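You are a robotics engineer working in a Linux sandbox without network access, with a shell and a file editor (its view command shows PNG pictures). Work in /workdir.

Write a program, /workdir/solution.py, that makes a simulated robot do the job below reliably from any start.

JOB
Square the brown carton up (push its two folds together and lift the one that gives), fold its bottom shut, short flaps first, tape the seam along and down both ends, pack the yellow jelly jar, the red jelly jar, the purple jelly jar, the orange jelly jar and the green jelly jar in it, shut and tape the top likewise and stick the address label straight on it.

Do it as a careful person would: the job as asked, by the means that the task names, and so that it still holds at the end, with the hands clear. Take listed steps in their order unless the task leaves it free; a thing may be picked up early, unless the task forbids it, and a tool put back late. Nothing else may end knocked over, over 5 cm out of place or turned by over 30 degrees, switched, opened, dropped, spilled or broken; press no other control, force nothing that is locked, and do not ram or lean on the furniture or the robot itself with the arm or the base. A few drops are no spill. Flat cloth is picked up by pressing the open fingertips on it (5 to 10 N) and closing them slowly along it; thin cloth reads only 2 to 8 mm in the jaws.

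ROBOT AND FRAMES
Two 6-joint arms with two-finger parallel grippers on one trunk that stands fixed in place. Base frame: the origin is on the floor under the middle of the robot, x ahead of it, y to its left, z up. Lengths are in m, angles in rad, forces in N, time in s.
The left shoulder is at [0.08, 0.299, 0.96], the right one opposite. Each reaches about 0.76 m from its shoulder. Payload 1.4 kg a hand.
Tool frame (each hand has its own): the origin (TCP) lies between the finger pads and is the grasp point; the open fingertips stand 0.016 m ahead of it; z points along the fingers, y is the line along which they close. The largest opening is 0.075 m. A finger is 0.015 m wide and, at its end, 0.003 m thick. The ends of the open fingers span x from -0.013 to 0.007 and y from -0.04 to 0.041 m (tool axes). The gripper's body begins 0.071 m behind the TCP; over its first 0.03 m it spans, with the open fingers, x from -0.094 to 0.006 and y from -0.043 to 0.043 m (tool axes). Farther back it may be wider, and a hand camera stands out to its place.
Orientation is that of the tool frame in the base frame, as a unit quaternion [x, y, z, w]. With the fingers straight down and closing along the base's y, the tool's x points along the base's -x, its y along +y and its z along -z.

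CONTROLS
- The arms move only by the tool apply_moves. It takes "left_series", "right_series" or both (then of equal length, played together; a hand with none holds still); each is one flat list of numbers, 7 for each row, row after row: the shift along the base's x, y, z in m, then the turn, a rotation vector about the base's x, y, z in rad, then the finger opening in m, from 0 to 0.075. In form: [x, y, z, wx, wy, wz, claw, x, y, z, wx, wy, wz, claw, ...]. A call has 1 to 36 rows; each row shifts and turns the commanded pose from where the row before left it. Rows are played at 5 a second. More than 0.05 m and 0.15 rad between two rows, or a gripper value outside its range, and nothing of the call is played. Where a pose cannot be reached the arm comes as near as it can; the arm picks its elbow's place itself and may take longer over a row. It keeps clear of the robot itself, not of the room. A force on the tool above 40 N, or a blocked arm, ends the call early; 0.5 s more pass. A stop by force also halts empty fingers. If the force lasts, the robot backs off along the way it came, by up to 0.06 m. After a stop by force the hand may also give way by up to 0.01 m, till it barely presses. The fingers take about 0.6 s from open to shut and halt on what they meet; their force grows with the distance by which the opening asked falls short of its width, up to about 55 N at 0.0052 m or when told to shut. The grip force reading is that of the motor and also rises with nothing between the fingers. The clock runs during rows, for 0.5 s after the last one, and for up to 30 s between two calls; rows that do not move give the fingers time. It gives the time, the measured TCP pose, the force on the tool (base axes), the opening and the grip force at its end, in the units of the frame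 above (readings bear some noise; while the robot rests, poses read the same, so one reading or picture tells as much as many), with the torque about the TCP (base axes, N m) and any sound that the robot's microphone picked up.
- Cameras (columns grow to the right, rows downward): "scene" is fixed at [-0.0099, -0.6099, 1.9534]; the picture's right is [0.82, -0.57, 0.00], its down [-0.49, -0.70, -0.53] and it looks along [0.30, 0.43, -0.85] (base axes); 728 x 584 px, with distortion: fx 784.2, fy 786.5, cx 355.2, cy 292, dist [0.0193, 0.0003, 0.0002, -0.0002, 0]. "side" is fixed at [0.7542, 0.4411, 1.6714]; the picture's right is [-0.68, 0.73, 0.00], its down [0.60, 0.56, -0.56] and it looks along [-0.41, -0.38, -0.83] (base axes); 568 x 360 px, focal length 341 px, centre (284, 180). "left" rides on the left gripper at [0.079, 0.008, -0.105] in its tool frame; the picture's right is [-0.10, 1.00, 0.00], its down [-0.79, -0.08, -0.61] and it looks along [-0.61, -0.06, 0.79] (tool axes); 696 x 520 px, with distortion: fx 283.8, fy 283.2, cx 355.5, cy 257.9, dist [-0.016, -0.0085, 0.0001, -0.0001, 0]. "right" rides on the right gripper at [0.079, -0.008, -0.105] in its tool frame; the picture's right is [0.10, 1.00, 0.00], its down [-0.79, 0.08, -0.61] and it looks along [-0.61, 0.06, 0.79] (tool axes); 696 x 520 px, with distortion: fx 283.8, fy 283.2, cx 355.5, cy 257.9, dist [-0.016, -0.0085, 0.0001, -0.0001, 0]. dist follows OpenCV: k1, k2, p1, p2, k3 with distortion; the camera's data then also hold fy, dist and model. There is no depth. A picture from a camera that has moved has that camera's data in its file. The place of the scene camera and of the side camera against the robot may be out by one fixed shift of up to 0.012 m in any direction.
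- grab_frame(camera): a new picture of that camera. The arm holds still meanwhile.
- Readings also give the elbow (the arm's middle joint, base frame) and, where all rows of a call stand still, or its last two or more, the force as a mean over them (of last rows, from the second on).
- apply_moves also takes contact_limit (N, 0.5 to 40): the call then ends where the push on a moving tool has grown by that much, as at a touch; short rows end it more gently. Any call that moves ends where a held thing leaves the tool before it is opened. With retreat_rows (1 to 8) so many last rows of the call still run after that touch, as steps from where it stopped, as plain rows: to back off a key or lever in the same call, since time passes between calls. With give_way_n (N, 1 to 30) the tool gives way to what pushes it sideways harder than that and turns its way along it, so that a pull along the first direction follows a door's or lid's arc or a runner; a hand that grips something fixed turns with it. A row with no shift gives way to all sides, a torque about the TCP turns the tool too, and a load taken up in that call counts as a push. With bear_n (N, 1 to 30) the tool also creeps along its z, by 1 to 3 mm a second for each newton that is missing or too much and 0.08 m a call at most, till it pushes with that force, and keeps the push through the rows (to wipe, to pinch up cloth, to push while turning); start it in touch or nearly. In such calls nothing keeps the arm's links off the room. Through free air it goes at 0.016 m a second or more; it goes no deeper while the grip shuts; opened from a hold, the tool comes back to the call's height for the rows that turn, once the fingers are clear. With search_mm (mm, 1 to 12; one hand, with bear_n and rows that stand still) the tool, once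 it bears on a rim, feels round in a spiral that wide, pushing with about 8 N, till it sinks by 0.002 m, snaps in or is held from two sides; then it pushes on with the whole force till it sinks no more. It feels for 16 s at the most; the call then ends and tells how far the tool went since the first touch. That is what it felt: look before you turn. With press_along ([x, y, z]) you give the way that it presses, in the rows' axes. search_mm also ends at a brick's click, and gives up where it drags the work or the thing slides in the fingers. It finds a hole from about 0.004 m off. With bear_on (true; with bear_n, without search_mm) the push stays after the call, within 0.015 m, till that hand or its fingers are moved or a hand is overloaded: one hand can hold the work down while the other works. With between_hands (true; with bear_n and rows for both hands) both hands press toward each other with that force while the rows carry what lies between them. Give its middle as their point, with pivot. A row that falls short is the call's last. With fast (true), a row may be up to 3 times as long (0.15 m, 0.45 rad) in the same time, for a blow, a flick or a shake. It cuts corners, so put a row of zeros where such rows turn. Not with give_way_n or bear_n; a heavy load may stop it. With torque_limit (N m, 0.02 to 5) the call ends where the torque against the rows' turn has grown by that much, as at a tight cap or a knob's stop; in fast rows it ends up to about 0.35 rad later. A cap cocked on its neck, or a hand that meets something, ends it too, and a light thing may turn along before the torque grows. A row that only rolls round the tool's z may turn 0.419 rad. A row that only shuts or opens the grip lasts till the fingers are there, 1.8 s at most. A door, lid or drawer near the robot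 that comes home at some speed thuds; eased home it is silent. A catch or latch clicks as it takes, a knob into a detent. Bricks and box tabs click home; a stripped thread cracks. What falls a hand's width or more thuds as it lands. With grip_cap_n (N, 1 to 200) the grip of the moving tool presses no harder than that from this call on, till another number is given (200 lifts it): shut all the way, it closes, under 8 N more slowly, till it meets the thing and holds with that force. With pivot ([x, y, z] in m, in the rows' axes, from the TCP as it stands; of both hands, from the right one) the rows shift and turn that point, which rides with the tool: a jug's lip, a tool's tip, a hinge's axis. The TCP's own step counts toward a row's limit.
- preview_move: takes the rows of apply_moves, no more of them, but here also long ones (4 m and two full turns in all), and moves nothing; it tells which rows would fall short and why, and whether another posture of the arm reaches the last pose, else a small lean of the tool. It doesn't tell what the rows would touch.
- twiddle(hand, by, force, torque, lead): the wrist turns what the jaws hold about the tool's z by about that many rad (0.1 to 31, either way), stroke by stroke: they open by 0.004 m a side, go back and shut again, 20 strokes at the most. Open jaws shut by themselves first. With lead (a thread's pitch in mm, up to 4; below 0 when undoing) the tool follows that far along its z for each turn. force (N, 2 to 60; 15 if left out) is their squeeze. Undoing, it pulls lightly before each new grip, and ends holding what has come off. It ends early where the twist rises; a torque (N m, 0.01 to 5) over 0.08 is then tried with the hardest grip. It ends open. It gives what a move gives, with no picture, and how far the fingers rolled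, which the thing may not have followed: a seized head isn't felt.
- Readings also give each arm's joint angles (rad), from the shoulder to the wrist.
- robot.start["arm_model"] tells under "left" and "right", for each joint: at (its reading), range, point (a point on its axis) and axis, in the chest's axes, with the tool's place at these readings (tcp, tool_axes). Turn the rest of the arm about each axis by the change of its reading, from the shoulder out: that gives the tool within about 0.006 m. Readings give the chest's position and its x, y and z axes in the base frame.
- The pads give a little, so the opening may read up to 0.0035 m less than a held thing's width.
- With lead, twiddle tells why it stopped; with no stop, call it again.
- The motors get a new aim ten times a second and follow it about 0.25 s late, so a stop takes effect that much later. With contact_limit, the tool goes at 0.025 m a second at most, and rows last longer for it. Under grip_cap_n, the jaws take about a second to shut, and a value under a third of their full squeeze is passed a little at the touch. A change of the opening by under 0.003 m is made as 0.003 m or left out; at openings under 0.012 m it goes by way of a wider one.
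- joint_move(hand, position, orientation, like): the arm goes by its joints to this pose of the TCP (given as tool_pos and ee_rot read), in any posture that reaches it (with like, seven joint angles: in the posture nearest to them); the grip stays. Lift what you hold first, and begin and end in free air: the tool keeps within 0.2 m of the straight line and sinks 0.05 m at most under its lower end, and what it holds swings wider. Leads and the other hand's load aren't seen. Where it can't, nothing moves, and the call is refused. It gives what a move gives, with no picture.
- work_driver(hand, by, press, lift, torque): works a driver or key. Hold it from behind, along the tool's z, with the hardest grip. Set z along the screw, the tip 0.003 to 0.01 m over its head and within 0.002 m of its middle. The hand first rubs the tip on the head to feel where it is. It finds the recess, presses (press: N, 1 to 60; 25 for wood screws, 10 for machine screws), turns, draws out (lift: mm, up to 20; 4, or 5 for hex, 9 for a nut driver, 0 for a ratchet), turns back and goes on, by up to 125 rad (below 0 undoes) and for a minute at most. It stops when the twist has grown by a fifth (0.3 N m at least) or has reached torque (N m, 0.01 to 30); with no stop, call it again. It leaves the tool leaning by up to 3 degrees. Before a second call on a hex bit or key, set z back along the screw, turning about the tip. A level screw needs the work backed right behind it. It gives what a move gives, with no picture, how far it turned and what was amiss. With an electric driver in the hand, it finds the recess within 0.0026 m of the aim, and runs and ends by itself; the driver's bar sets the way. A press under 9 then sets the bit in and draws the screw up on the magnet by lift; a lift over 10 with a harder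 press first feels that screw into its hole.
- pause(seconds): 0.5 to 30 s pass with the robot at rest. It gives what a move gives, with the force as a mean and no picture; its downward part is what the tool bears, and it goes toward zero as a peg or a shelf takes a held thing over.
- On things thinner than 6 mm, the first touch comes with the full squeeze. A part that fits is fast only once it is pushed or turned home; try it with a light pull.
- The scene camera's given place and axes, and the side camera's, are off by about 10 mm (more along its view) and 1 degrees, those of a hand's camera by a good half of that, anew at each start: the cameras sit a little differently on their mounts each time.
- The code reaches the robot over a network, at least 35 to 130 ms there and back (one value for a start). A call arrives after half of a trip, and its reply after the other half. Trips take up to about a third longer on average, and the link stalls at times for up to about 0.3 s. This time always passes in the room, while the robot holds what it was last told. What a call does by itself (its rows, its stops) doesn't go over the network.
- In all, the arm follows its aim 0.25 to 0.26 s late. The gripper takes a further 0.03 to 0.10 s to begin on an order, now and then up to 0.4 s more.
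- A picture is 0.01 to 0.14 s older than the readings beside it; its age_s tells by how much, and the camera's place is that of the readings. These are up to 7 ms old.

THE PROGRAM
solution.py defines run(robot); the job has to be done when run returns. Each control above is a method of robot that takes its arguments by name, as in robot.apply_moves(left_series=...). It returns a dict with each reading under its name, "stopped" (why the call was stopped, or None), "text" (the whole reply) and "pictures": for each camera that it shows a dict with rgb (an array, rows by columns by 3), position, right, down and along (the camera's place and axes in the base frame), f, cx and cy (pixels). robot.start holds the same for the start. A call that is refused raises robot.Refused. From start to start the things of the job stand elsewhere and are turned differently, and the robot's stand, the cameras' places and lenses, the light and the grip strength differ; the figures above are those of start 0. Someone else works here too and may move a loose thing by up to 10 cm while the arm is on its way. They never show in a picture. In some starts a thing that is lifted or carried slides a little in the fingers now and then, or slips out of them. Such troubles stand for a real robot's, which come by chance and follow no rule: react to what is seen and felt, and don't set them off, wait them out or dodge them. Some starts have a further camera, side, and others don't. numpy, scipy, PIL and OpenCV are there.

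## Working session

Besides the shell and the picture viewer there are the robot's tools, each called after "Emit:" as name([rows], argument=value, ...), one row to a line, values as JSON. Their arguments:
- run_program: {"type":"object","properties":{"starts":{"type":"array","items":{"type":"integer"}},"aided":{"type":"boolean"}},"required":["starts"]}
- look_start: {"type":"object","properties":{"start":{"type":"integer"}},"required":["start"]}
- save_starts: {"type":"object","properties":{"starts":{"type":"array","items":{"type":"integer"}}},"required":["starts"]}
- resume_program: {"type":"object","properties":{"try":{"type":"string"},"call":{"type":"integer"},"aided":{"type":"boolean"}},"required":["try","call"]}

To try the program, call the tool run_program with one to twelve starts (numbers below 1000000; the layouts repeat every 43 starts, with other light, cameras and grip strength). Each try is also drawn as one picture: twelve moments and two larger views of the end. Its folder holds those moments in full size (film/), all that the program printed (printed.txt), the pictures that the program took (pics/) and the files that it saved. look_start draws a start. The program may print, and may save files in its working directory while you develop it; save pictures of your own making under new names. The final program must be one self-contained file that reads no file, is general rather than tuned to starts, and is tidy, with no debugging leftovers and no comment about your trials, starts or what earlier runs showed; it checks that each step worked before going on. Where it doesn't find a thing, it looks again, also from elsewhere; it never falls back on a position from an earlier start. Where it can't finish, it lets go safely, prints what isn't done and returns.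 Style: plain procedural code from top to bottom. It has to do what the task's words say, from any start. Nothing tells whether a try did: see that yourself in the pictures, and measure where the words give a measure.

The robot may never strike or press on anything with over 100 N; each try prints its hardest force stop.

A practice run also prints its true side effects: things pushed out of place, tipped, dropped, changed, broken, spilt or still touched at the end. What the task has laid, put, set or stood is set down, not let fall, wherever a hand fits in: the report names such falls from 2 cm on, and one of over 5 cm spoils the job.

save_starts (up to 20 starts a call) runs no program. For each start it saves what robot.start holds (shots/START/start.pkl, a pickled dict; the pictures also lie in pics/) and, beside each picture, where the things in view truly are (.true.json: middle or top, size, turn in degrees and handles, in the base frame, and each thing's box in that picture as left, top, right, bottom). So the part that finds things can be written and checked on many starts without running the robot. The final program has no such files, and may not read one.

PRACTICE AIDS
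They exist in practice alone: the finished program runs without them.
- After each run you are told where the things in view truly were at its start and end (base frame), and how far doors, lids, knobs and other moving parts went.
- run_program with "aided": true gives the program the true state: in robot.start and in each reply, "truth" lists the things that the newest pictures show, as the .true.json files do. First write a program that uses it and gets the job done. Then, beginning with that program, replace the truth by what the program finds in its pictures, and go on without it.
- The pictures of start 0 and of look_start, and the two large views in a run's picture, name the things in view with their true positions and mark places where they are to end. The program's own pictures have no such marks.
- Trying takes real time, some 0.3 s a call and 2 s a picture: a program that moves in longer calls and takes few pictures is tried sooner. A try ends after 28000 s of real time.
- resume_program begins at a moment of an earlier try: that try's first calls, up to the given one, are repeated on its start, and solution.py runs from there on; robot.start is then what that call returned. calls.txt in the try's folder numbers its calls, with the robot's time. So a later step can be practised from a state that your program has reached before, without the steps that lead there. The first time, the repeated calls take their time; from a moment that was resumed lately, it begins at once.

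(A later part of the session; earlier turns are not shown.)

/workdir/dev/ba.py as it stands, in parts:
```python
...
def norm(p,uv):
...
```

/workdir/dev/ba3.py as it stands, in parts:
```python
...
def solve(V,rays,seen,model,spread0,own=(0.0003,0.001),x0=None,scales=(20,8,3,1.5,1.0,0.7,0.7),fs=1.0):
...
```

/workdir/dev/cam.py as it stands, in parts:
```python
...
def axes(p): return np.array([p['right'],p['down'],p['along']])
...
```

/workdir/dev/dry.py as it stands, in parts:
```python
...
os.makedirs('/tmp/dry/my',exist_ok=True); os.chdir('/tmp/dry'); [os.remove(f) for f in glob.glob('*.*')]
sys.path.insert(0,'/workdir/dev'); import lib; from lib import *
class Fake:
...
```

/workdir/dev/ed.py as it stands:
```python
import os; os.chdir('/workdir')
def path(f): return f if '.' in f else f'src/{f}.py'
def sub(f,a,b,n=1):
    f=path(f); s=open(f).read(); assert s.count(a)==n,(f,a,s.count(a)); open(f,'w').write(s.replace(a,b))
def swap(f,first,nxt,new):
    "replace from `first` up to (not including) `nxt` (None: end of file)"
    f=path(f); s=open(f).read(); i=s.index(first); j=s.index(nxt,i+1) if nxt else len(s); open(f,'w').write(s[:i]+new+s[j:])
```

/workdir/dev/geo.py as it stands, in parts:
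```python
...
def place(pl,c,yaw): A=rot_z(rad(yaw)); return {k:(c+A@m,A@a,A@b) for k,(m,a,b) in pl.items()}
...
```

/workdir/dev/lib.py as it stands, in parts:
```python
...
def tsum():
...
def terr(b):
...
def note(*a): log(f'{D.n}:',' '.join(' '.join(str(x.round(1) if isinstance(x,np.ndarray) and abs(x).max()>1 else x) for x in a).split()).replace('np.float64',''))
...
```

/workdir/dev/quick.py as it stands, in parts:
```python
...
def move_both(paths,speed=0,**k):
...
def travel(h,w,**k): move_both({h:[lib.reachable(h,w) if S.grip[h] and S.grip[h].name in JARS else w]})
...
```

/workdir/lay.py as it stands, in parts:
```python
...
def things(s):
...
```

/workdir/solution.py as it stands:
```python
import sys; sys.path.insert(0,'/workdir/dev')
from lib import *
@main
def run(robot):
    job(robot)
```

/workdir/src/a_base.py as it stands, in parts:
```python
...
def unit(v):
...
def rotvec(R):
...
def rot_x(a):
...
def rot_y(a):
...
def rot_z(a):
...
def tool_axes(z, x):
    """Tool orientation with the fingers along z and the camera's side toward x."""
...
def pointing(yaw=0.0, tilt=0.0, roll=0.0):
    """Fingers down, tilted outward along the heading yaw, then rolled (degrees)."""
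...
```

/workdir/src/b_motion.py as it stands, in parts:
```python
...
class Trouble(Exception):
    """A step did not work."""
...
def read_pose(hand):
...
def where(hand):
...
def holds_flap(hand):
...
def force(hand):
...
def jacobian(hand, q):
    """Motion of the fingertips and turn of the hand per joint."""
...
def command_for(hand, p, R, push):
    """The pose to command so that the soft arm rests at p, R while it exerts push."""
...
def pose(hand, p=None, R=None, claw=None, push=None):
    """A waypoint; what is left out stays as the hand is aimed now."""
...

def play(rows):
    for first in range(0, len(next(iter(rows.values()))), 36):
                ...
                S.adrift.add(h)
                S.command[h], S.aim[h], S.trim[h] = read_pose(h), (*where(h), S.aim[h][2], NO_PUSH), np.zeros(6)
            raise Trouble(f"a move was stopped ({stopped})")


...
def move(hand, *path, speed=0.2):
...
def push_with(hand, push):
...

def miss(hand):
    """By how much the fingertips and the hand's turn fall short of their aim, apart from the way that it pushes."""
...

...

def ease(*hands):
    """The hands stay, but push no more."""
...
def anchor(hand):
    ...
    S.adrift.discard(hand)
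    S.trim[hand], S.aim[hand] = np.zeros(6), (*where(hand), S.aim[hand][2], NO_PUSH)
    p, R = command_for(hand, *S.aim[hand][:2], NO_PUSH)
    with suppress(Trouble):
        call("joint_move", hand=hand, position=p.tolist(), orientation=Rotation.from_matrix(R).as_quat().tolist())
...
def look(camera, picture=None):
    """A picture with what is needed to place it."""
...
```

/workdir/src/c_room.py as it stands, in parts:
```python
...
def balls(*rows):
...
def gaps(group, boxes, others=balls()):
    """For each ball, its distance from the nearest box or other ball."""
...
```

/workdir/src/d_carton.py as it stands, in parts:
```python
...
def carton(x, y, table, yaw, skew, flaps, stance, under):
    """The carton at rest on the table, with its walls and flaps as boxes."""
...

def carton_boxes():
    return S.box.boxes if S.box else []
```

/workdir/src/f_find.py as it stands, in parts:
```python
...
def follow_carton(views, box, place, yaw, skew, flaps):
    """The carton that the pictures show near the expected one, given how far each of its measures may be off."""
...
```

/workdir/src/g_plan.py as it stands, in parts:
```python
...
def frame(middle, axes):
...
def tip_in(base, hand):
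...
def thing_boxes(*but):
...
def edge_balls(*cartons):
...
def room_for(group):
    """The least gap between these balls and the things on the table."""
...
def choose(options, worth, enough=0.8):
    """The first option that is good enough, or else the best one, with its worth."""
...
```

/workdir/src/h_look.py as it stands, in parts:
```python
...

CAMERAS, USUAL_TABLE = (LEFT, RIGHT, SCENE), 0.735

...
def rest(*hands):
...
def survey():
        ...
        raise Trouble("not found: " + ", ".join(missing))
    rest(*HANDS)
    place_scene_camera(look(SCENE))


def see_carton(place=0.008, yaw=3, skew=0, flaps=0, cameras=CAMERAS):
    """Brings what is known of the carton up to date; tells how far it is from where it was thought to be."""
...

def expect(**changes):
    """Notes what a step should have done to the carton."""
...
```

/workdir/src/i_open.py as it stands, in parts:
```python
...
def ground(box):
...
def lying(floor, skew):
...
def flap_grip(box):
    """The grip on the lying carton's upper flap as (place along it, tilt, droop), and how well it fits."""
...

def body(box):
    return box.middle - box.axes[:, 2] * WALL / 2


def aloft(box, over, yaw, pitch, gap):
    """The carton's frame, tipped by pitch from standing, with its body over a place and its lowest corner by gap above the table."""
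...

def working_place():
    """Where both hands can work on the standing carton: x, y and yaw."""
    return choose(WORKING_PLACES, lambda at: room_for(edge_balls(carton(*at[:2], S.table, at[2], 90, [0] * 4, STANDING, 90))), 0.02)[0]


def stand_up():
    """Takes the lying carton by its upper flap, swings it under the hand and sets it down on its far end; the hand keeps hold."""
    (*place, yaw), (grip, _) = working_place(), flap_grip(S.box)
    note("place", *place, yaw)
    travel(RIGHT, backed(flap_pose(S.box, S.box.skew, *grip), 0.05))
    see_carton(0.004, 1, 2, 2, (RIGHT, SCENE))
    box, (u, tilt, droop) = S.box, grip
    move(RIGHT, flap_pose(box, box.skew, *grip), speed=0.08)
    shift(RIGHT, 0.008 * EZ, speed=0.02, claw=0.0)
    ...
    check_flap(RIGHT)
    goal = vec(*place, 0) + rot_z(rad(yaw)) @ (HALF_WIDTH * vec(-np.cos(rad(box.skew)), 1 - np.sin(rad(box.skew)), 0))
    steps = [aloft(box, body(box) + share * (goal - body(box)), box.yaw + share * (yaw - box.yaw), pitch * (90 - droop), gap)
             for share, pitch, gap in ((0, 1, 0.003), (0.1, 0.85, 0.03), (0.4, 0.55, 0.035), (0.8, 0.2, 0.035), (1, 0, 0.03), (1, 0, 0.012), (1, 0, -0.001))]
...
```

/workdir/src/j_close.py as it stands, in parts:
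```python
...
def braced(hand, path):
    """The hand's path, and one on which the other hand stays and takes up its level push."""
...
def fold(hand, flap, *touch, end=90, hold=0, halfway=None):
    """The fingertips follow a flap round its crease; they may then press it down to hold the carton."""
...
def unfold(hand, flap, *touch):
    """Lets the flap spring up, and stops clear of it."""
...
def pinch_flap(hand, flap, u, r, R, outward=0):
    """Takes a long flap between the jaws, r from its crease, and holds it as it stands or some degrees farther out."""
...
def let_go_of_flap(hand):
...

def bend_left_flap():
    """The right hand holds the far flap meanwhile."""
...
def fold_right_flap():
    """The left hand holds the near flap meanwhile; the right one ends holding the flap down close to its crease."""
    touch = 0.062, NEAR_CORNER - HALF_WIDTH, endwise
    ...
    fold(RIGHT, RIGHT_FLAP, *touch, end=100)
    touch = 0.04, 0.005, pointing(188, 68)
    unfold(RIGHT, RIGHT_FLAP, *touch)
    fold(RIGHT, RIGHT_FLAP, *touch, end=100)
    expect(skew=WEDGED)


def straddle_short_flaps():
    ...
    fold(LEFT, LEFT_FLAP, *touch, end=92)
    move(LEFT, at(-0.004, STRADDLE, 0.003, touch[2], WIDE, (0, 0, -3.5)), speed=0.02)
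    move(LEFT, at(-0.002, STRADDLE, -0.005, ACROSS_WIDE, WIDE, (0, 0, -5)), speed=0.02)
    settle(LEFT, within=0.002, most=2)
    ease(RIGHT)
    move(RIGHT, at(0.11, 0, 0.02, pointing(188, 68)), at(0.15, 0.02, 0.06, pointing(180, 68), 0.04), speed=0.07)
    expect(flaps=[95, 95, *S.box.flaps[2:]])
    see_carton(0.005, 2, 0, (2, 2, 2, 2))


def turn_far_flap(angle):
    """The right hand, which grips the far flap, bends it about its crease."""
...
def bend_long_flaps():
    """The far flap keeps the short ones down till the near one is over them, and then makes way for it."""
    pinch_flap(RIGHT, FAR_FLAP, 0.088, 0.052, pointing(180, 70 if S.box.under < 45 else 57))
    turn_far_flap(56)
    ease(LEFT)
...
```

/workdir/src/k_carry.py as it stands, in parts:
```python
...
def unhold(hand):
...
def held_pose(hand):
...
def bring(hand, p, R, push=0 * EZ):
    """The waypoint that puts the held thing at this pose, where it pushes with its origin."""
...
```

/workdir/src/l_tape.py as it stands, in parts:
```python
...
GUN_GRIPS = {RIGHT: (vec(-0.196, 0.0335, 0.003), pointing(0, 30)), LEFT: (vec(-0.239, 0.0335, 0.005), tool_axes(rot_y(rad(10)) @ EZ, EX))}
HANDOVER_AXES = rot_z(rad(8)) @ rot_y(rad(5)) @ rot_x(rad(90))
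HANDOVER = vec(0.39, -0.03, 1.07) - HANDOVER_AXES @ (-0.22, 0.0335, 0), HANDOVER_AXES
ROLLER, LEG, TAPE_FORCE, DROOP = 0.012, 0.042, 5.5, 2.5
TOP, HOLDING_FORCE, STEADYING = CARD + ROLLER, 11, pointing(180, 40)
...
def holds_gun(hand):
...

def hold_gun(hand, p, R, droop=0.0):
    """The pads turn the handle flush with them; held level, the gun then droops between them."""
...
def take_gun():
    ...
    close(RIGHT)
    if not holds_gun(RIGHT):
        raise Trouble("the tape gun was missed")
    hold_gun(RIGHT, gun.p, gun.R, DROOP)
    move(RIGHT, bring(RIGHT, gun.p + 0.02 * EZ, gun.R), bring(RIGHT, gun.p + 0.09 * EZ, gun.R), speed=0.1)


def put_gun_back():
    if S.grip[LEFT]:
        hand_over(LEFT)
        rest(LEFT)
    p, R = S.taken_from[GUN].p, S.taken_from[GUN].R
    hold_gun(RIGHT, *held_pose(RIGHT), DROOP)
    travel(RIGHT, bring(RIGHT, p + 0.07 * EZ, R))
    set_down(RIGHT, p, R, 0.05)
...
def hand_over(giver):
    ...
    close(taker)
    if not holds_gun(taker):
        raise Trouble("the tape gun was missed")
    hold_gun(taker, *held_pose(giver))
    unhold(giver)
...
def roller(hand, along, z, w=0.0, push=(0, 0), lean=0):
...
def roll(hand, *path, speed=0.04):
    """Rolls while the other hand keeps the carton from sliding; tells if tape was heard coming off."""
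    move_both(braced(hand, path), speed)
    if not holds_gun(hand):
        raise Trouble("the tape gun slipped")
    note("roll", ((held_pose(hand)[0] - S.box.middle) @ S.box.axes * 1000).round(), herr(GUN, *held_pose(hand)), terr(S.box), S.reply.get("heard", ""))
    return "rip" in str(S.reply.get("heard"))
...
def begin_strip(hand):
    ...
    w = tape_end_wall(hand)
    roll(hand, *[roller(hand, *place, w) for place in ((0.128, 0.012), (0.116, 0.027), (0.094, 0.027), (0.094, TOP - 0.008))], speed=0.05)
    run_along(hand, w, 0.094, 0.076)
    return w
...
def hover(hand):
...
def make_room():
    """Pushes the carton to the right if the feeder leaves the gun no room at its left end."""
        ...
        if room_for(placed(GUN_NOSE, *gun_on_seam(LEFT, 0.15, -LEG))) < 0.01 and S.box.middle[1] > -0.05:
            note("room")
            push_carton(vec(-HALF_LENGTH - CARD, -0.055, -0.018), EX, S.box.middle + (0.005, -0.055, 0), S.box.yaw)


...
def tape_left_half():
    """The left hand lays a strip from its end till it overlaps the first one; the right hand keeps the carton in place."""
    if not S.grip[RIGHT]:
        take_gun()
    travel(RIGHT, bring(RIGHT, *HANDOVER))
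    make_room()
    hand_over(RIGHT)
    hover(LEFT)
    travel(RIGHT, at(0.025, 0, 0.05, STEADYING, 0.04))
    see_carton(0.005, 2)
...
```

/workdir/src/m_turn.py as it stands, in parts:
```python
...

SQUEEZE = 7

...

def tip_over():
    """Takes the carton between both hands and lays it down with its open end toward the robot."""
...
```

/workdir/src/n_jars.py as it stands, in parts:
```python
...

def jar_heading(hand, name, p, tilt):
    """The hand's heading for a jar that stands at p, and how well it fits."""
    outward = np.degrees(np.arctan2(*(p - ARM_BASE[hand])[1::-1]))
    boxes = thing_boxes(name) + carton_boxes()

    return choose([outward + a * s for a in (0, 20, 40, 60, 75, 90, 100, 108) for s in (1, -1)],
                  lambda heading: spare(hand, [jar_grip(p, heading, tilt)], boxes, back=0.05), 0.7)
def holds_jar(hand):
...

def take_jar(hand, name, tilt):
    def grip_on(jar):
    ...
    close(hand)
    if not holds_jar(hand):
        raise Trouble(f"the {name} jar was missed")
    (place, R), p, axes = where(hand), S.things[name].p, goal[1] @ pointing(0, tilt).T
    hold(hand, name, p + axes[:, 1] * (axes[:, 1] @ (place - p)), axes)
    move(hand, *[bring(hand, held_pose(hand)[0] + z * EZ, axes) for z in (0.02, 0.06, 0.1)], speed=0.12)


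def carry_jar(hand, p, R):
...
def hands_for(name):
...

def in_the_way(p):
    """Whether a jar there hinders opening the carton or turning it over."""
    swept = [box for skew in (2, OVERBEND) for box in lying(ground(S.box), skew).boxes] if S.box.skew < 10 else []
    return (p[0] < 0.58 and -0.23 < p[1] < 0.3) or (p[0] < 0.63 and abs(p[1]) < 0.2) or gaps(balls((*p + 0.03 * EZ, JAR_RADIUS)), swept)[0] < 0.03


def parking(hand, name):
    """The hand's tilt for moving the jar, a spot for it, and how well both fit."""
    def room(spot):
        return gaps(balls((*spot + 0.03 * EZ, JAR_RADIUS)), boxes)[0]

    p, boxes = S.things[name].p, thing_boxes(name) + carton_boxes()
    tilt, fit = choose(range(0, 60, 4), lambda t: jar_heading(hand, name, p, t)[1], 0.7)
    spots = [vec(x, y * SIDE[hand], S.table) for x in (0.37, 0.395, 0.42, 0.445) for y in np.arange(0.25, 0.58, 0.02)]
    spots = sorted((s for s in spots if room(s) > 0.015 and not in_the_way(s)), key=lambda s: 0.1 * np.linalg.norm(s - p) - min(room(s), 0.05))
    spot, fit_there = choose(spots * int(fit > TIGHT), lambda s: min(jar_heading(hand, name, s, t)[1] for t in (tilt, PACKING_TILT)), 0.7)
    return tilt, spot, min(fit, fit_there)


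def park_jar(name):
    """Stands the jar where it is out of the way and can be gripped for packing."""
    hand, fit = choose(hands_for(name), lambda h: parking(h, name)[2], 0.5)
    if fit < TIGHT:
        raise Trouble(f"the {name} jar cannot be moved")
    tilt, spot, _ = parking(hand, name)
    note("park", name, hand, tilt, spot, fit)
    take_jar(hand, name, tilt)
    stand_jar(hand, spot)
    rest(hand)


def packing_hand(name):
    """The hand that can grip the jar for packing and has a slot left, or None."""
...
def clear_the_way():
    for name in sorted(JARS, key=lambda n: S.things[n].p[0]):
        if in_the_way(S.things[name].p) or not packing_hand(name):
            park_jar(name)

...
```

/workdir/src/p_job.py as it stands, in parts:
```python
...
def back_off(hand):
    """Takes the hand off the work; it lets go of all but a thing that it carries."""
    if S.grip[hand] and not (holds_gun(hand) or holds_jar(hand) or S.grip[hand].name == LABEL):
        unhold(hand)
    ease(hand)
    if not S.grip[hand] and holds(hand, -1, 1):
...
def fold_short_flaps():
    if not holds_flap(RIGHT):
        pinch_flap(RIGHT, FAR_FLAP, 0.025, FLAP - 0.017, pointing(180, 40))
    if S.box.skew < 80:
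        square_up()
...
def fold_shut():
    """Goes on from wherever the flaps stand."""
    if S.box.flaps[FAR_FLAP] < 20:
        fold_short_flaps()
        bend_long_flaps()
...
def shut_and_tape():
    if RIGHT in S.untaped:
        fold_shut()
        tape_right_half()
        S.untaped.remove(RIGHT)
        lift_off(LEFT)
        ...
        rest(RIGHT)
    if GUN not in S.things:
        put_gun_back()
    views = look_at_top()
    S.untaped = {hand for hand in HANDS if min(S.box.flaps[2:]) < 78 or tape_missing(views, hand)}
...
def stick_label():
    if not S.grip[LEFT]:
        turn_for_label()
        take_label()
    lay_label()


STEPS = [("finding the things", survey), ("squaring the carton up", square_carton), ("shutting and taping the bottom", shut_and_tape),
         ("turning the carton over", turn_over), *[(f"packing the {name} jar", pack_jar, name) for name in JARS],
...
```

```bash
cd /workdir && cat > /tmp/e.py <<'EOF'
import sys; sys.path.insert(0,'/workdir/dev')
from ed import *
# motion
sub('b_motion','''                S.command[h], S.aim[h], S.trim[h] = read_pose(h), (*where(h), S.aim[h][2], NO_PUSH), np.zeros(6)
''','''                S.command[h] = aim_here(h)
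''')
sub('b_motion','''def play(rows):''','''def aim_here(hand):
    """Aims the hand where it is, and gives the command that keeps it there."""
    S.trim[hand], S.aim[hand] = np.zeros(6), (*where(hand), S.aim[hand][2], NO_PUSH)
    return command_for(hand, *S.aim[hand][:2], NO_PUSH)


def play(rows):''')
sub('b_motion','''    S.trim[hand], S.aim[hand] = np.zeros(6), (*where(hand), S.aim[hand][2], NO_PUSH)
    p, R = command_for(hand, *S.aim[hand][:2], NO_PUSH)
    with''','''    p, R = aim_here(hand)
    with''')
swap('b_motion','def miss(hand):','def ease(','''def miss(hand, in_depth=False):
    """By how much the fingertips and the hand's turn fall short of their aim; along its push only if in_depth."""
    (p, R), (goal, axes, _, push) = where(hand), S.aim[hand]
    short = goal - p + (axes - R) @ TIP
    if push[:3].any() and not in_depth:
        short -= unit(push[:3]) * (short @ unit(push[:3]))
    return np.r_[short, rotvec(axes @ R.T)]


def settle(*hands, within=0.0015, most=6, in_depth=False):
    """Nudges the motors, with up to most newtons, until friction and load no longer keep the hands off their aims."""
    for _ in range(5):
        off = [h for h in hands if np.linalg.norm(miss(h, in_depth) * (1, 1, 1, 0.1, 0.1, 0.1)) > within]
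        if not off:
            return
        for h in off:
            J = jacobian(h, S.joints[h])
            trim = S.trim[h] + 0.8 * np.linalg.solve(J.T @ J + 1e-5 * np.eye(6), J.T @ miss(h, in_depth))
            S.trim[h] = trim / max(1, np.max(abs(trim * STIFFNESS) / (most * LEVERS)))
        move_both({h: [S.aim[h]] * 2 for h in off})


''')
# looking
swap('h_look','def see_carton(','def expect(','''def other_stances(box):
    """How the carton may have come to rest instead, as long as it is empty."""
    if box.skew < 25 or any(S.packed.values()):
        return []
    taped = box.under > 45 or not S.untaped
    shapes = [(0, LYING, 90 * taped), (0, STANDING, 90 * taped)] + [(90, STANDING, 0)] * taped
    return [carton(*(body(box) - rot_z(rad(box.yaw))[:, 1] * WALL / 2 * (stance == LYING))[:2], box.table, box.yaw, box.skew, [flaps] * 4, stance, under)
            for flaps, stance, under in shapes if (stance, under) != (box.stance, box.under)]


def see_carton(place=0.008, yaw=3, skew=0, flaps=0, cameras=CAMERAS):
    """Brings what is known of the carton up to date; tells how far it is from where it was thought to be."""
    expect(table=S.table)
    S.views = [look(c) for c in cameras]
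    box, score = follow_carton(S.views, S.box, place, yaw, skew, flaps)
    if score < 0.42:
        S.views = [look(c) for c in CAMERAS]
        box, score = max((follow_carton(S.views, guess, 0.05, 15, 2 * skew, 2 * np.asarray(flaps)) for guess in [S.box, *other_stances(S.box)]),
                         key=lambda fit: fit[1])
    if score < 0.42:
        raise Trouble("the carton is not to be seen")
    old, S.box = S.box, box
    return np.linalg.norm(box.middle - old.middle) + 0.1 * abs(rad(box.yaw - old.yaw))


''')
sub('i_open','''def body(box):
    return box.middle - box.axes[:, 2] * WALL / 2


''','')
sub('d_carton','''def carton_boxes():''','''def body(box):
    return box.middle - box.axes[:, 2] * WALL / 2


def carton_boxes():''')
swap('i_open','def working_place():','def stand_up','''def working_place():
    """The middle and the yaw that let both hands work on the standing carton once it is square."""
    *place, yaw = choose(WORKING_PLACES, lambda at: room_for(edge_balls(carton(*at[:2], S.table, at[2], 90, [0] * 4, STANDING, 90))), 0.02)[0]
    skew = rad(S.box.skew)
    return vec(*place, 0) + rot_z(rad(yaw)) @ (HALF_WIDTH * vec(-np.cos(skew), 1 - np.sin(skew), 0)), yaw


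''')
sub('i_open','''    (*place, yaw), (grip, _) = working_place(), flap_grip(S.box)
    note("place", *place, yaw)
''','''    grip, _ = flap_grip(S.box)
''')
sub('i_open','''    box, (u, tilt, droop) = S.box, grip
''','''    box, (u, tilt, droop), (goal, yaw) = S.box, grip, working_place()
    note("place", *goal[:2], yaw)
''')
sub('i_open','''    goal = vec(*place, 0) + rot_z(rad(yaw)) @ (HALF_WIDTH * vec(-np.cos(rad(box.skew)), 1 - np.sin(rad(box.skew)), 0))
''','')
# flaps
sub('j_close','''def bend_left_flap():''','''def hold_far_flap(to_bend):
    if not holds_flap(RIGHT):
        grip = (0.088, 0.052, pointing(180, 70 if S.box.under < 45 else 57)) if to_bend else (0.025, FLAP - 0.017, pointing(180, 40))
        pinch_flap(RIGHT, FAR_FLAP, *grip)


def draw_into_place():
    """If the standing carton is off the working place, the right hand draws it there by the far flap."""
    bent = S.box.flaps[FAR_FLAP] > 20
    for _ in range(2):
        goal, yaw = working_place()
        if np.linalg.norm((goal - S.box.middle)[:2]) < 0.014 and abs(yaw - S.box.yaw) < 4.5:
            break
        note("draw")
        hold_far_flap(bent)
        (p, R), Q = where(RIGHT), rot_z(rad(yaw - S.box.yaw))
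        move(RIGHT, pose(RIGHT, goal + Q @ (p - S.box.middle * (1, 1, 0)), Q @ R), speed=0.04)
        settle(RIGHT, within=0.003, most=4)
        expect(x=goal[0], y=goal[1], yaw=yaw)
        if bent:
            let_go_of_flap(RIGHT)
        see_carton(0.008, 3, 2, 4)


def bend_left_flap():''')
sub('j_close','''    pinch_flap(RIGHT, FAR_FLAP, 0.088, 0.052, pointing(180, 70 if S.box.under < 45 else 57))
    turn_far_flap(56)''','''    hold_far_flap(True)
    turn_far_flap(56)''')
sub('j_close','''    """The left hand holds the near flap meanwhile; the right one ends holding the flap down close to its crease."""''',
'''    """The left hand holds the near flap meanwhile. The flap wedges the corners square; the right hand ends keeping it level."""''')
sub('j_close','''    touch = 0.04, 0.005, pointing(188, 68)
    unfold(RIGHT, RIGHT_FLAP, *touch)
    fold(RIGHT, RIGHT_FLAP, *touch, end=100)
    expect(skew=WEDGED)
''','''    middle = S.box.middle + S.box.axes[:, 0] * HALF_WIDTH * (np.cos(rad(WEDGED)) - np.cos(rad(S.box.skew)))
    expect(x=middle[0], y=middle[1], skew=WEDGED)
    touch = 0.04, 0.005, pointing(188, 68)
    unfold(RIGHT, RIGHT_FLAP, *touch)
    fold(RIGHT, RIGHT_FLAP, *touch, end=88)
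    push_with(RIGHT, -5.5 * EZ)
    settle(RIGHT, within=0.002, most=3, in_depth=True)
    note("kept", tip_in(S.box, RIGHT) * 1000, force(RIGHT), terr(S.box), tsum())
''')
sub('j_close','''    move(LEFT, at(-0.004, STRADDLE, 0.003, touch[2], WIDE, (0, 0, -3.5)), speed=0.02)
    move(LEFT, at(-0.002, STRADDLE, -0.005, ACROSS_WIDE, WIDE, (0, 0, -5)), speed=0.02)
    settle(LEFT, within=0.002, most=2)
    ease(RIGHT)
    move(RIGHT, at(0.11, 0, 0.02, pointing(188, 68)), at(0.15, 0.02, 0.06, pointing(180, 68), 0.04), speed=0.07)
    expect(flaps=[95, 95, *S.box.flaps[2:]])
    see_carton(0.005, 2, 0, (2, 2, 2, 2))
''','''    move_both(braced(LEFT, [at(-0.002, STRADDLE, 0.005, touch[2], WIDE, (1, 0, -3.2))]), speed=0.02)
    settle(LEFT, within=0.002, most=2)
    note("slid", tip_in(S.box, LEFT) * 1000, tip_in(S.box, RIGHT) * 1000, terr(S.box), tsum())
    move_both(braced(LEFT, [at(0, STRADDLE, -0.005, ACROSS_WIDE, WIDE, (0, 0, -4.5))]), speed=0.02)
    settle(LEFT, within=0.002, most=2)
    ease(RIGHT)
    move(RIGHT, at(0.11, 0, 0.02, pointing(188, 68)), at(0.15, 0.02, 0.06, pointing(180, 68), 0.04), speed=0.07)
    expect(flaps=[98, 98, *S.box.flaps[2:]])
    see_carton(0.005, 2, 0, (3, 20, 2, 2))
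    if S.box.flaps[RIGHT_FLAP] < 70:
        raise Trouble("a short flap sprang up")
''')
sub('p_job','''    if not holds_flap(RIGHT):
        pinch_flap(RIGHT, FAR_FLAP, 0.025, FLAP - 0.017, pointing(180, 40))
''','''    hold_far_flap(False)
''')
sub('p_job','''    """Goes on from wherever the flaps stand."""
''','''    """Goes on from wherever the flaps stand."""
    draw_into_place()
''')
# tape
sub('l_tape','''HANDOVER_AXES = rot_z(rad(8)) @ rot_y(rad(5)) @ rot_x(rad(90))
HANDOVER = vec(0.39, -0.03, 1.07)''','''HANDOVER_AXES = rot_z(rad(22)) @ rot_y(rad(54)) @ rot_x(rad(90))
HANDOVER = vec(0.37, 0.0, 1.19)''')
sub('l_tape','0.012, 0.042, 5.5, 2.5','0.012, 0.042, 5.5, 1.0')
sub('l_tape','hold_gun(RIGHT, *held_pose(RIGHT), DROOP)','hold_gun(RIGHT, *held_pose(RIGHT), 2 * DROOP)')
sub('l_tape','''def hold_gun(hand''','''def check_gun(hand):
    if not holds_gun(hand):
        raise Trouble(f"the {hand} hand has no hold of the tape gun")


def hold_gun(hand''')
sub('l_tape','''    if not holds_gun(RIGHT):
        raise Trouble("the tape gun was missed")
''','''    check_gun(RIGHT)
''')
sub('l_tape','''gun.p + 0.09 * EZ, gun.R), speed=0.1)
''','''gun.p + 0.09 * EZ, gun.R), speed=0.1)
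    check_gun(RIGHT)
''')
sub('l_tape','''    if not holds_gun(taker):
        raise Trouble("the tape gun was missed")
''','''    check_gun(taker)
''')
sub('l_tape','''    if not holds_gun(hand):
        raise Trouble("the tape gun slipped")
''','''    check_gun(hand)
''')
sub('l_tape','''    roll(hand, *[roller(hand, *place, w) for place in ((0.128, 0.012), (0.116, 0.027), (0.094, 0.027), (0.094, TOP - 0.008))], speed=0.05)
''','''    roll(hand, *[roller(hand, *place, w) for place in ((0.128, 0.012), (0.116, 0.029), (0.094, 0.029))], speed=0.05)
    settle(hand, most=3)
    roll(hand, roller(hand, 0.094, TOP - 0.008, w), speed=0.05)
''')
sub('l_tape','''            note("room")
''','''            note("room")
            rest(RIGHT)
''')
sub('l_tape','''    if not S.grip[RIGHT]:
        take_gun()
    travel(RIGHT, bring(RIGHT, *HANDOVER))
    make_room()
    hand_over(RIGHT)
    hover(LEFT)
''','''    if not S.grip[LEFT]:
        make_room()
        if not S.grip[RIGHT]:
            take_gun()
        hand_over(RIGHT)
    hover(LEFT)
''')
sub('p_job','''    if RIGHT in S.untaped:
        fold_shut()
''','''    if RIGHT in S.untaped:
        put_gun_back()
        fold_shut()
''')
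sub('p_job','''    if GUN not in S.things:
        put_gun_back()
''','''    put_gun_back()
''')
sub('l_tape','''        rest(LEFT)
    p, R = S.taken_from[GUN].p''','''        rest(LEFT)
    if not S.grip[RIGHT]:
        return
    p, R = S.taken_from[GUN].p''')
sub('p_job','''S.grip[hand].name == LABEL):
        unhold(hand)''','''S.grip[hand].name == LABEL):
        S.things[S.grip[hand].name] = S.taken_from[S.grip[hand].name]
        unhold(hand)''')
# turning over
swap('m_turn','SQUEEZE = 7','def tip_over','''SQUEEZE, BALANCE = 7, -0.011


def squeezing(centre, axes, gap=0.0, press=0.0):
    """Both hands' fingertips on the end walls of a carton that is placed like this; the left ones are apart, so that it turns with them."""
    waypoints = {}
    for hand, lean, spin, claw in ((LEFT, 80, 0, 0.036), (RIGHT, 76, 270, 0.0)):
        out, along = END[hand] * EX, vec(0, np.sin(rad(lean)), -np.cos(rad(lean)))
        R = tool_axes(along * np.cos(rad(40)) - out * np.sin(rad(40)), -out) @ rot_z(rad(spin))
        waypoints[hand] = on(frame(centre, axes), out * (HALF_LENGTH + CARD + 0.003 + gap) + BALANCE * EZ, R, claw, -press * out)
    return waypoints


''')
# jars
sub('n_jars','''def jar_heading(hand, name, p, tilt):
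    """The hand's heading for a jar that stands at p, and how well it fits."""
    outward = np.degrees(np.arctan2(*(p - ARM_BASE[hand])[1::-1]))
    boxes = thing_boxes(name) + carton_boxes()

''','''def jar_heading(hand, name, p, tilt, packing=False):
    """The hand's heading for a jar that stands at p, and how well it fits, now or when the carton stands ready for packing."""
    outward = np.degrees(np.arctan2(*(p - ARM_BASE[hand])[1::-1]))
    boxes = thing_boxes(name) + (upright(WORKING_PLACES[0]).boxes if packing and S.box.stance == LYING else S.box.boxes)
''')
sub('i_open','''def working_place():''','''def upright(place):
    return carton(*place[:2], S.table, place[2], 90, [0] * 4, STANDING, 90)


def working_place():''')
sub('i_open','room_for(edge_balls(carton(*at[:2], S.table, at[2], 90, [0] * 4, STANDING, 90)))','room_for(edge_balls(upright(at)))')
swap('n_jars','def in_the_way(p):','def park_jar','''def in_the_way(p):
    """Whether a jar there hinders opening the carton or turning it over."""
    if S.box.under > 45:
        return False
    swept = [box for skew in (2, OVERBEND) for box in lying(ground(S.box), skew).boxes]
    return (p[0] < 0.58 and -0.23 < p[1] < 0.3) or (p[0] < 0.61 and abs(p[1]) < 0.2) or room_round(p, swept) < 0.03


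def room_round(p, boxes):
    return gaps(balls((*p + 0.03 * EZ, JAR_RADIUS)), boxes)[0]


def fetching(hand, name, packing=False):
    """The hand's tilt for taking the jar from where it stands, and how well it fits."""
    return choose(range(0, 60, 4), lambda tilt: jar_heading(hand, name, S.things[name].p, tilt, packing)[1], 0.7)


def parking(hand, name):
    """The hand's tilt for moving the jar, a spot for it, and how well both fit."""
    def room(spot):
        return min(room_round(spot, thing_boxes(name) + S.box.boxes), room_round(spot, S.things[GUN].boxes) - 0.03)

    p, (tilt, fit) = S.things[name].p, fetching(hand, name)
    spots = [vec(x, y * SIDE[hand], S.table) for x in (0.37, 0.395, 0.42, 0.445, 0.47) for y in np.arange(S.reach[hand], 0.2, -0.02)]
    spots = sorted((s for s in spots if room(s) > 0.015 and not in_the_way(s)), key=lambda s: 0.1 * np.linalg.norm(s - p) - min(room(s), 0.05))
    spot, fit_there = choose(spots * int(fit > TIGHT), lambda s: min(jar_heading(hand, name, s, tilt)[1], jar_heading(hand, name, s, PACKING_TILT, True)[1]), 0.7)
    return tilt, spot, min(fit, fit_there)


''')
sub('n_jars','''    for name in sorted(JARS, key=lambda n: S.things[n].p[0]):
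        if in_the_way(S.things[name].p) or not packing_hand(name):
''','''    """Moves the jars that are in the carton's way, or would be out of reach behind it."""
    for name in sorted(JARS, key=lambda n: S.things[n].p[0]):
        if in_the_way(S.things[name].p) or all(fetching(hand, name, True)[1] < 0.5 for hand in hands_for(name)):
''')
sub('n_jars','''for z in (0.02, 0.06, 0.1)], speed=0.12)
''','''for z in (0.02, 0.06, 0.1)], speed=0.12)
    check_jar(hand)
''')
sub('n_jars','''    if not holds_jar(hand):
        raise Trouble(f"the {name} jar was missed")
''','''    check_jar(hand)
''')
sub('n_jars','''    if not holds_jar(hand):
        raise Trouble("a jar slipped out of the hand")
''','''    check_jar(hand)
''')
sub('n_jars','''def take_jar(''','''def check_jar(hand):
    if not holds_jar(hand):
        raise Trouble(f"the {hand} hand has no hold of the jar")


def take_jar(''')
sub('h_look','''    rest(*HANDS)
    place_scene_camera''','''    S.reach = {h: max(LEAST_TABLE[h], *(SIDE[h] * S.things[name].p[1] for name in JARS)) for h in HANDS}
    rest(*HANDS)
    place_scene_camera''')
sub('h_look','CAMERAS, USUAL_TABLE = (LEFT, RIGHT, SCENE), 0.735','CAMERAS, USUAL_TABLE, LEAST_TABLE = (LEFT, RIGHT, SCENE), 0.735, {LEFT: 0.41, RIGHT: 0.55}')
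EOF
python3 /tmp/e.py; cat dev/quick.py dev/dry.py
```

```text
"teleporting stand-in: checks only the waypoints. quick(body) -> {function.hand: [reserve, robot gap, table gap, things gap]}"
import sys,os; os.makedirs('/tmp/dry/my',exist_ok=True); os.chdir('/tmp/dry')
sys.path.insert(0,'/workdir/dev'); import lib; from lib import *
class F: start=pickle.load(open('/workdir/shots/17/start.pkl','rb'))
W={}
def record(h,w,r):
    f=sys._getframe(2)
    while f.f_code.co_name in('move','move_both','push_with','shift','<listcomp>','together','ease','close','roll','fold','unfold','set_down','let_go_of_flap','pinch_flap','travel'): f=f.f_back
    g=pose_balls(h,w); m=W.setdefault(f.f_code.co_name[:14]+'.'+h[0],[9]*5)
    for j,x in enumerate((r if r<-1e-6 else reserve(h,*w[:2]),gaps(g,ROBOT_BOXES).min(),gaps(g,[slab(S.table)]).min(),gaps(g,thing_boxes(*S.ignore)).min(),gaps(g,[],other_arm(h)).min())): m[j]=min(m[j],x)
def move_both(paths,speed=0,**k):
    for h,p in paths.items():
        for w in p:
            if w is not S.aim[h]: w0=w; w=lib.reachable(h,w); record(h,w,-np.linalg.norm(rotvec(w[1]@w0[1].T)))
            S.aim[h]=w
def travel(h,w,**k): move_both({h:[lib.reachable(h,w) if S.grip[h] and S.grip[h].name in JARS else w]})
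no=lambda *a,**k:None
for k,v in dict(move_both=move_both,travel=travel,where=lambda h:S.aim[h][:2],settle=no,see_carton=lambda *a:0,note=no,holds=lambda *a:True,see_thing=lambda *a:True,look=no,
                follow_carton=lambda v,b,*a:(b,0.7+b.skew*1e-3),tsum=no,herr=no,terr=no).items(): setattr(lib,k,v)
_pin=lib.pin_lip; lib.pin_lip=lambda *a:_pin(*a) or True
_where=where
def reset(table=0.734):
    lib.where=_where; begin(F); lib.where=lambda h:S.aim[h][:2]; S.table=table; S.reply=dict(S.reply,heard='rip snap'); S.ignore=(); W.clear()
    S.aim={h:(*rest_pose(h),WIDE,NO_PUSH) for h in HANDS}
def report(r=-0.04,R=-0.01,T=-0.002,B=0.0,O=-0.005):
    return ' '.join(f"{f}[{'r%.2f '%m[0]*int(m[0]<r)}{'R%.0f '%(m[1]*1e3)*int(m[1]<R)}{'T%.0f '%(m[2]*1e3)*int(m[2]<T)}{'B%.0f '%(m[3]*1e3)*int(m[3]<B)}{'O%.0f'%(m[4]*1e3)*int(m[4]<O and f[:5]!='hand_')}]".replace(' ]',']') for f,m in W.items() if m[0]<r or m[1]<R or m[2]<T or m[3]<B or m[4]<O and f[:5]!='hand_')
def run(code): exec(code,vars(lib))
SHUT="bend_left_flap(); change_holding_hand(); fold_right_flap(); straddle_short_flaps(); fold_long_flaps()"
"dry run of solution.py on a kinematic stand-in: catches reach problems and typos"
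import sys,os,pickle,glob,shutil,re
os.makedirs('/tmp/dry/my',exist_ok=True); os.chdir('/tmp/dry'); [os.remove(f) for f in glob.glob('*.*')]
sys.path.insert(0,'/workdir/dev'); import lib; from lib import *
class Fake:
    class Refused(Exception): pass
    def __init__(s,n):
        s.start=pickle.load(open(f'/workdir/shots/{n}/start.pkl','rb')); s.r=dict(s.start); s.t=0; s.pics=s.start['pictures']; s.r.pop('pictures'); s.r['truth']=[]; s.r['stopped']=None; s.r['heard']='rip snap'
    def sync(s):
        for h in HANDS:
            p,R=S.command[h]; q=inverse(h,p,R)[0]
            if S.aim[h][3].any() or S.load[h][0]: q=q-torques(h,q,S.aim[h][3])/STIFFNESS
            k=SIDE[h]; p,R=forward(h,q)
            s.r[h+'_joint angles']=[-k*q[0],q[1],0,q[2],q[3],k*q[4]+np.pi/2,-k*q[5]]; s.r[h+'_tool_pos']=p.tolist(); s.r[h+'_ee_rot']=Rotation.from_matrix(R).as_quat().tolist(); s.r[h+'_opening']=S.aim[h][2]; S.joints[h]=q
        S.reply=s.r
    def apply_moves(s,**k): s.r['time_s']+=0.5+max(len(v) for n,v in k.items() if 'series' in n)/35; return s.r
    def joint_move(s,**k): return s.r
    def pause(s,**k): return s.r
    def grab_frame(s,camera): return {**s.r,'pictures':{camera:s.pics[camera]}}
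F=Fake(os.environ.get("START",17)); _p=lib._play; W={}
def _play(rows,**k):
    fn=[f.function for f in inspect.stack(0)[2:] if f.function not in('move','move_both','push_with','shift','settle','play')][0]
    for h,v in rows.items():
        for i in list(range(0,len(v),3))+[len(v)-1]:
            o=rows[OTHER[h]][i] if OTHER[h] in rows else S.aim[OTHER[h]]; g=pose_balls(h,v[i])
            m=W.setdefault((fn,h[0]),[9]*4)
            for j,x in enumerate((reserve(h,*v[i][:2]),gaps(g,ROBOT_BOXES).min(),gaps(g,[],pose_balls(OTHER[h],o)).min(),gaps(g,thing_boxes()+(carton_boxes() if os.environ.get('CB') else [])).min())): m[j]=min(m[j],x)
    r=_p(rows,**k); F.sync(); return r
lib._play=_play; _i=lib.init
def init(*a,**k): _i(*a,**k); F.sync()
lib.init=init
lib._call=lambda name,**a: getattr(F,name)(**a)
lib.call=lib._call; lib.S.swaying=False; lib.snap=lambda:None
lib.follow_carton=lambda v,b,*a:(b,0.7+b.skew*1e-3); _pin=lib.pin_lip; lib.pin_lip=lambda *a:_pin(*a) or True
lib.see_carton=lambda *a,**k:0; lib.see_thing=lambda *a,**k:True; lib.tape_missing=lambda *a:False; lib.S.views=[]; lib.whiteness=lambda v,p,R:float(p[2]>0.83); lib.holds=lambda h,a,b:S.aim[h][2]<0.01 and (b>0.01 or sys._getframe(2).f_code.co_name not in ("busy","fold_shut","fold_short_flaps") or S.box.under<45 and (h==RIGHT or S.box.flaps[2]<5))
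def report(): return ' '.join(f"{f}.{h}[{'r%.2f '%m[0]*int(m[0]<0.15)}{'R%.0f '%(m[1]*1e3)*int(m[1]<0)}{'O%.0f '%(m[2]*1e3)*int(m[2]<0)}{'B%.0f'%(m[3]*1e3)*int(m[3]<0.003)}]" for (f,h),m in W.items() if m[0]<0.15 or min(m[1:3])<0 or m[3]<0.003)
if __name__=='__main__':
    g={}; exec(open(sys.argv[1] if len(sys.argv)>1 else '/workdir/solution.py').read(),g); g['run'](F)
    t=open('log.txt').read() if os.path.exists('log.txt') else ''
    print(t if os.environ.get('V') else '\n'.join([l for l in t.split('\n') if '!' in l or 'FAIL' in l or l[:3]=='end'][-6:])); print(report())
```

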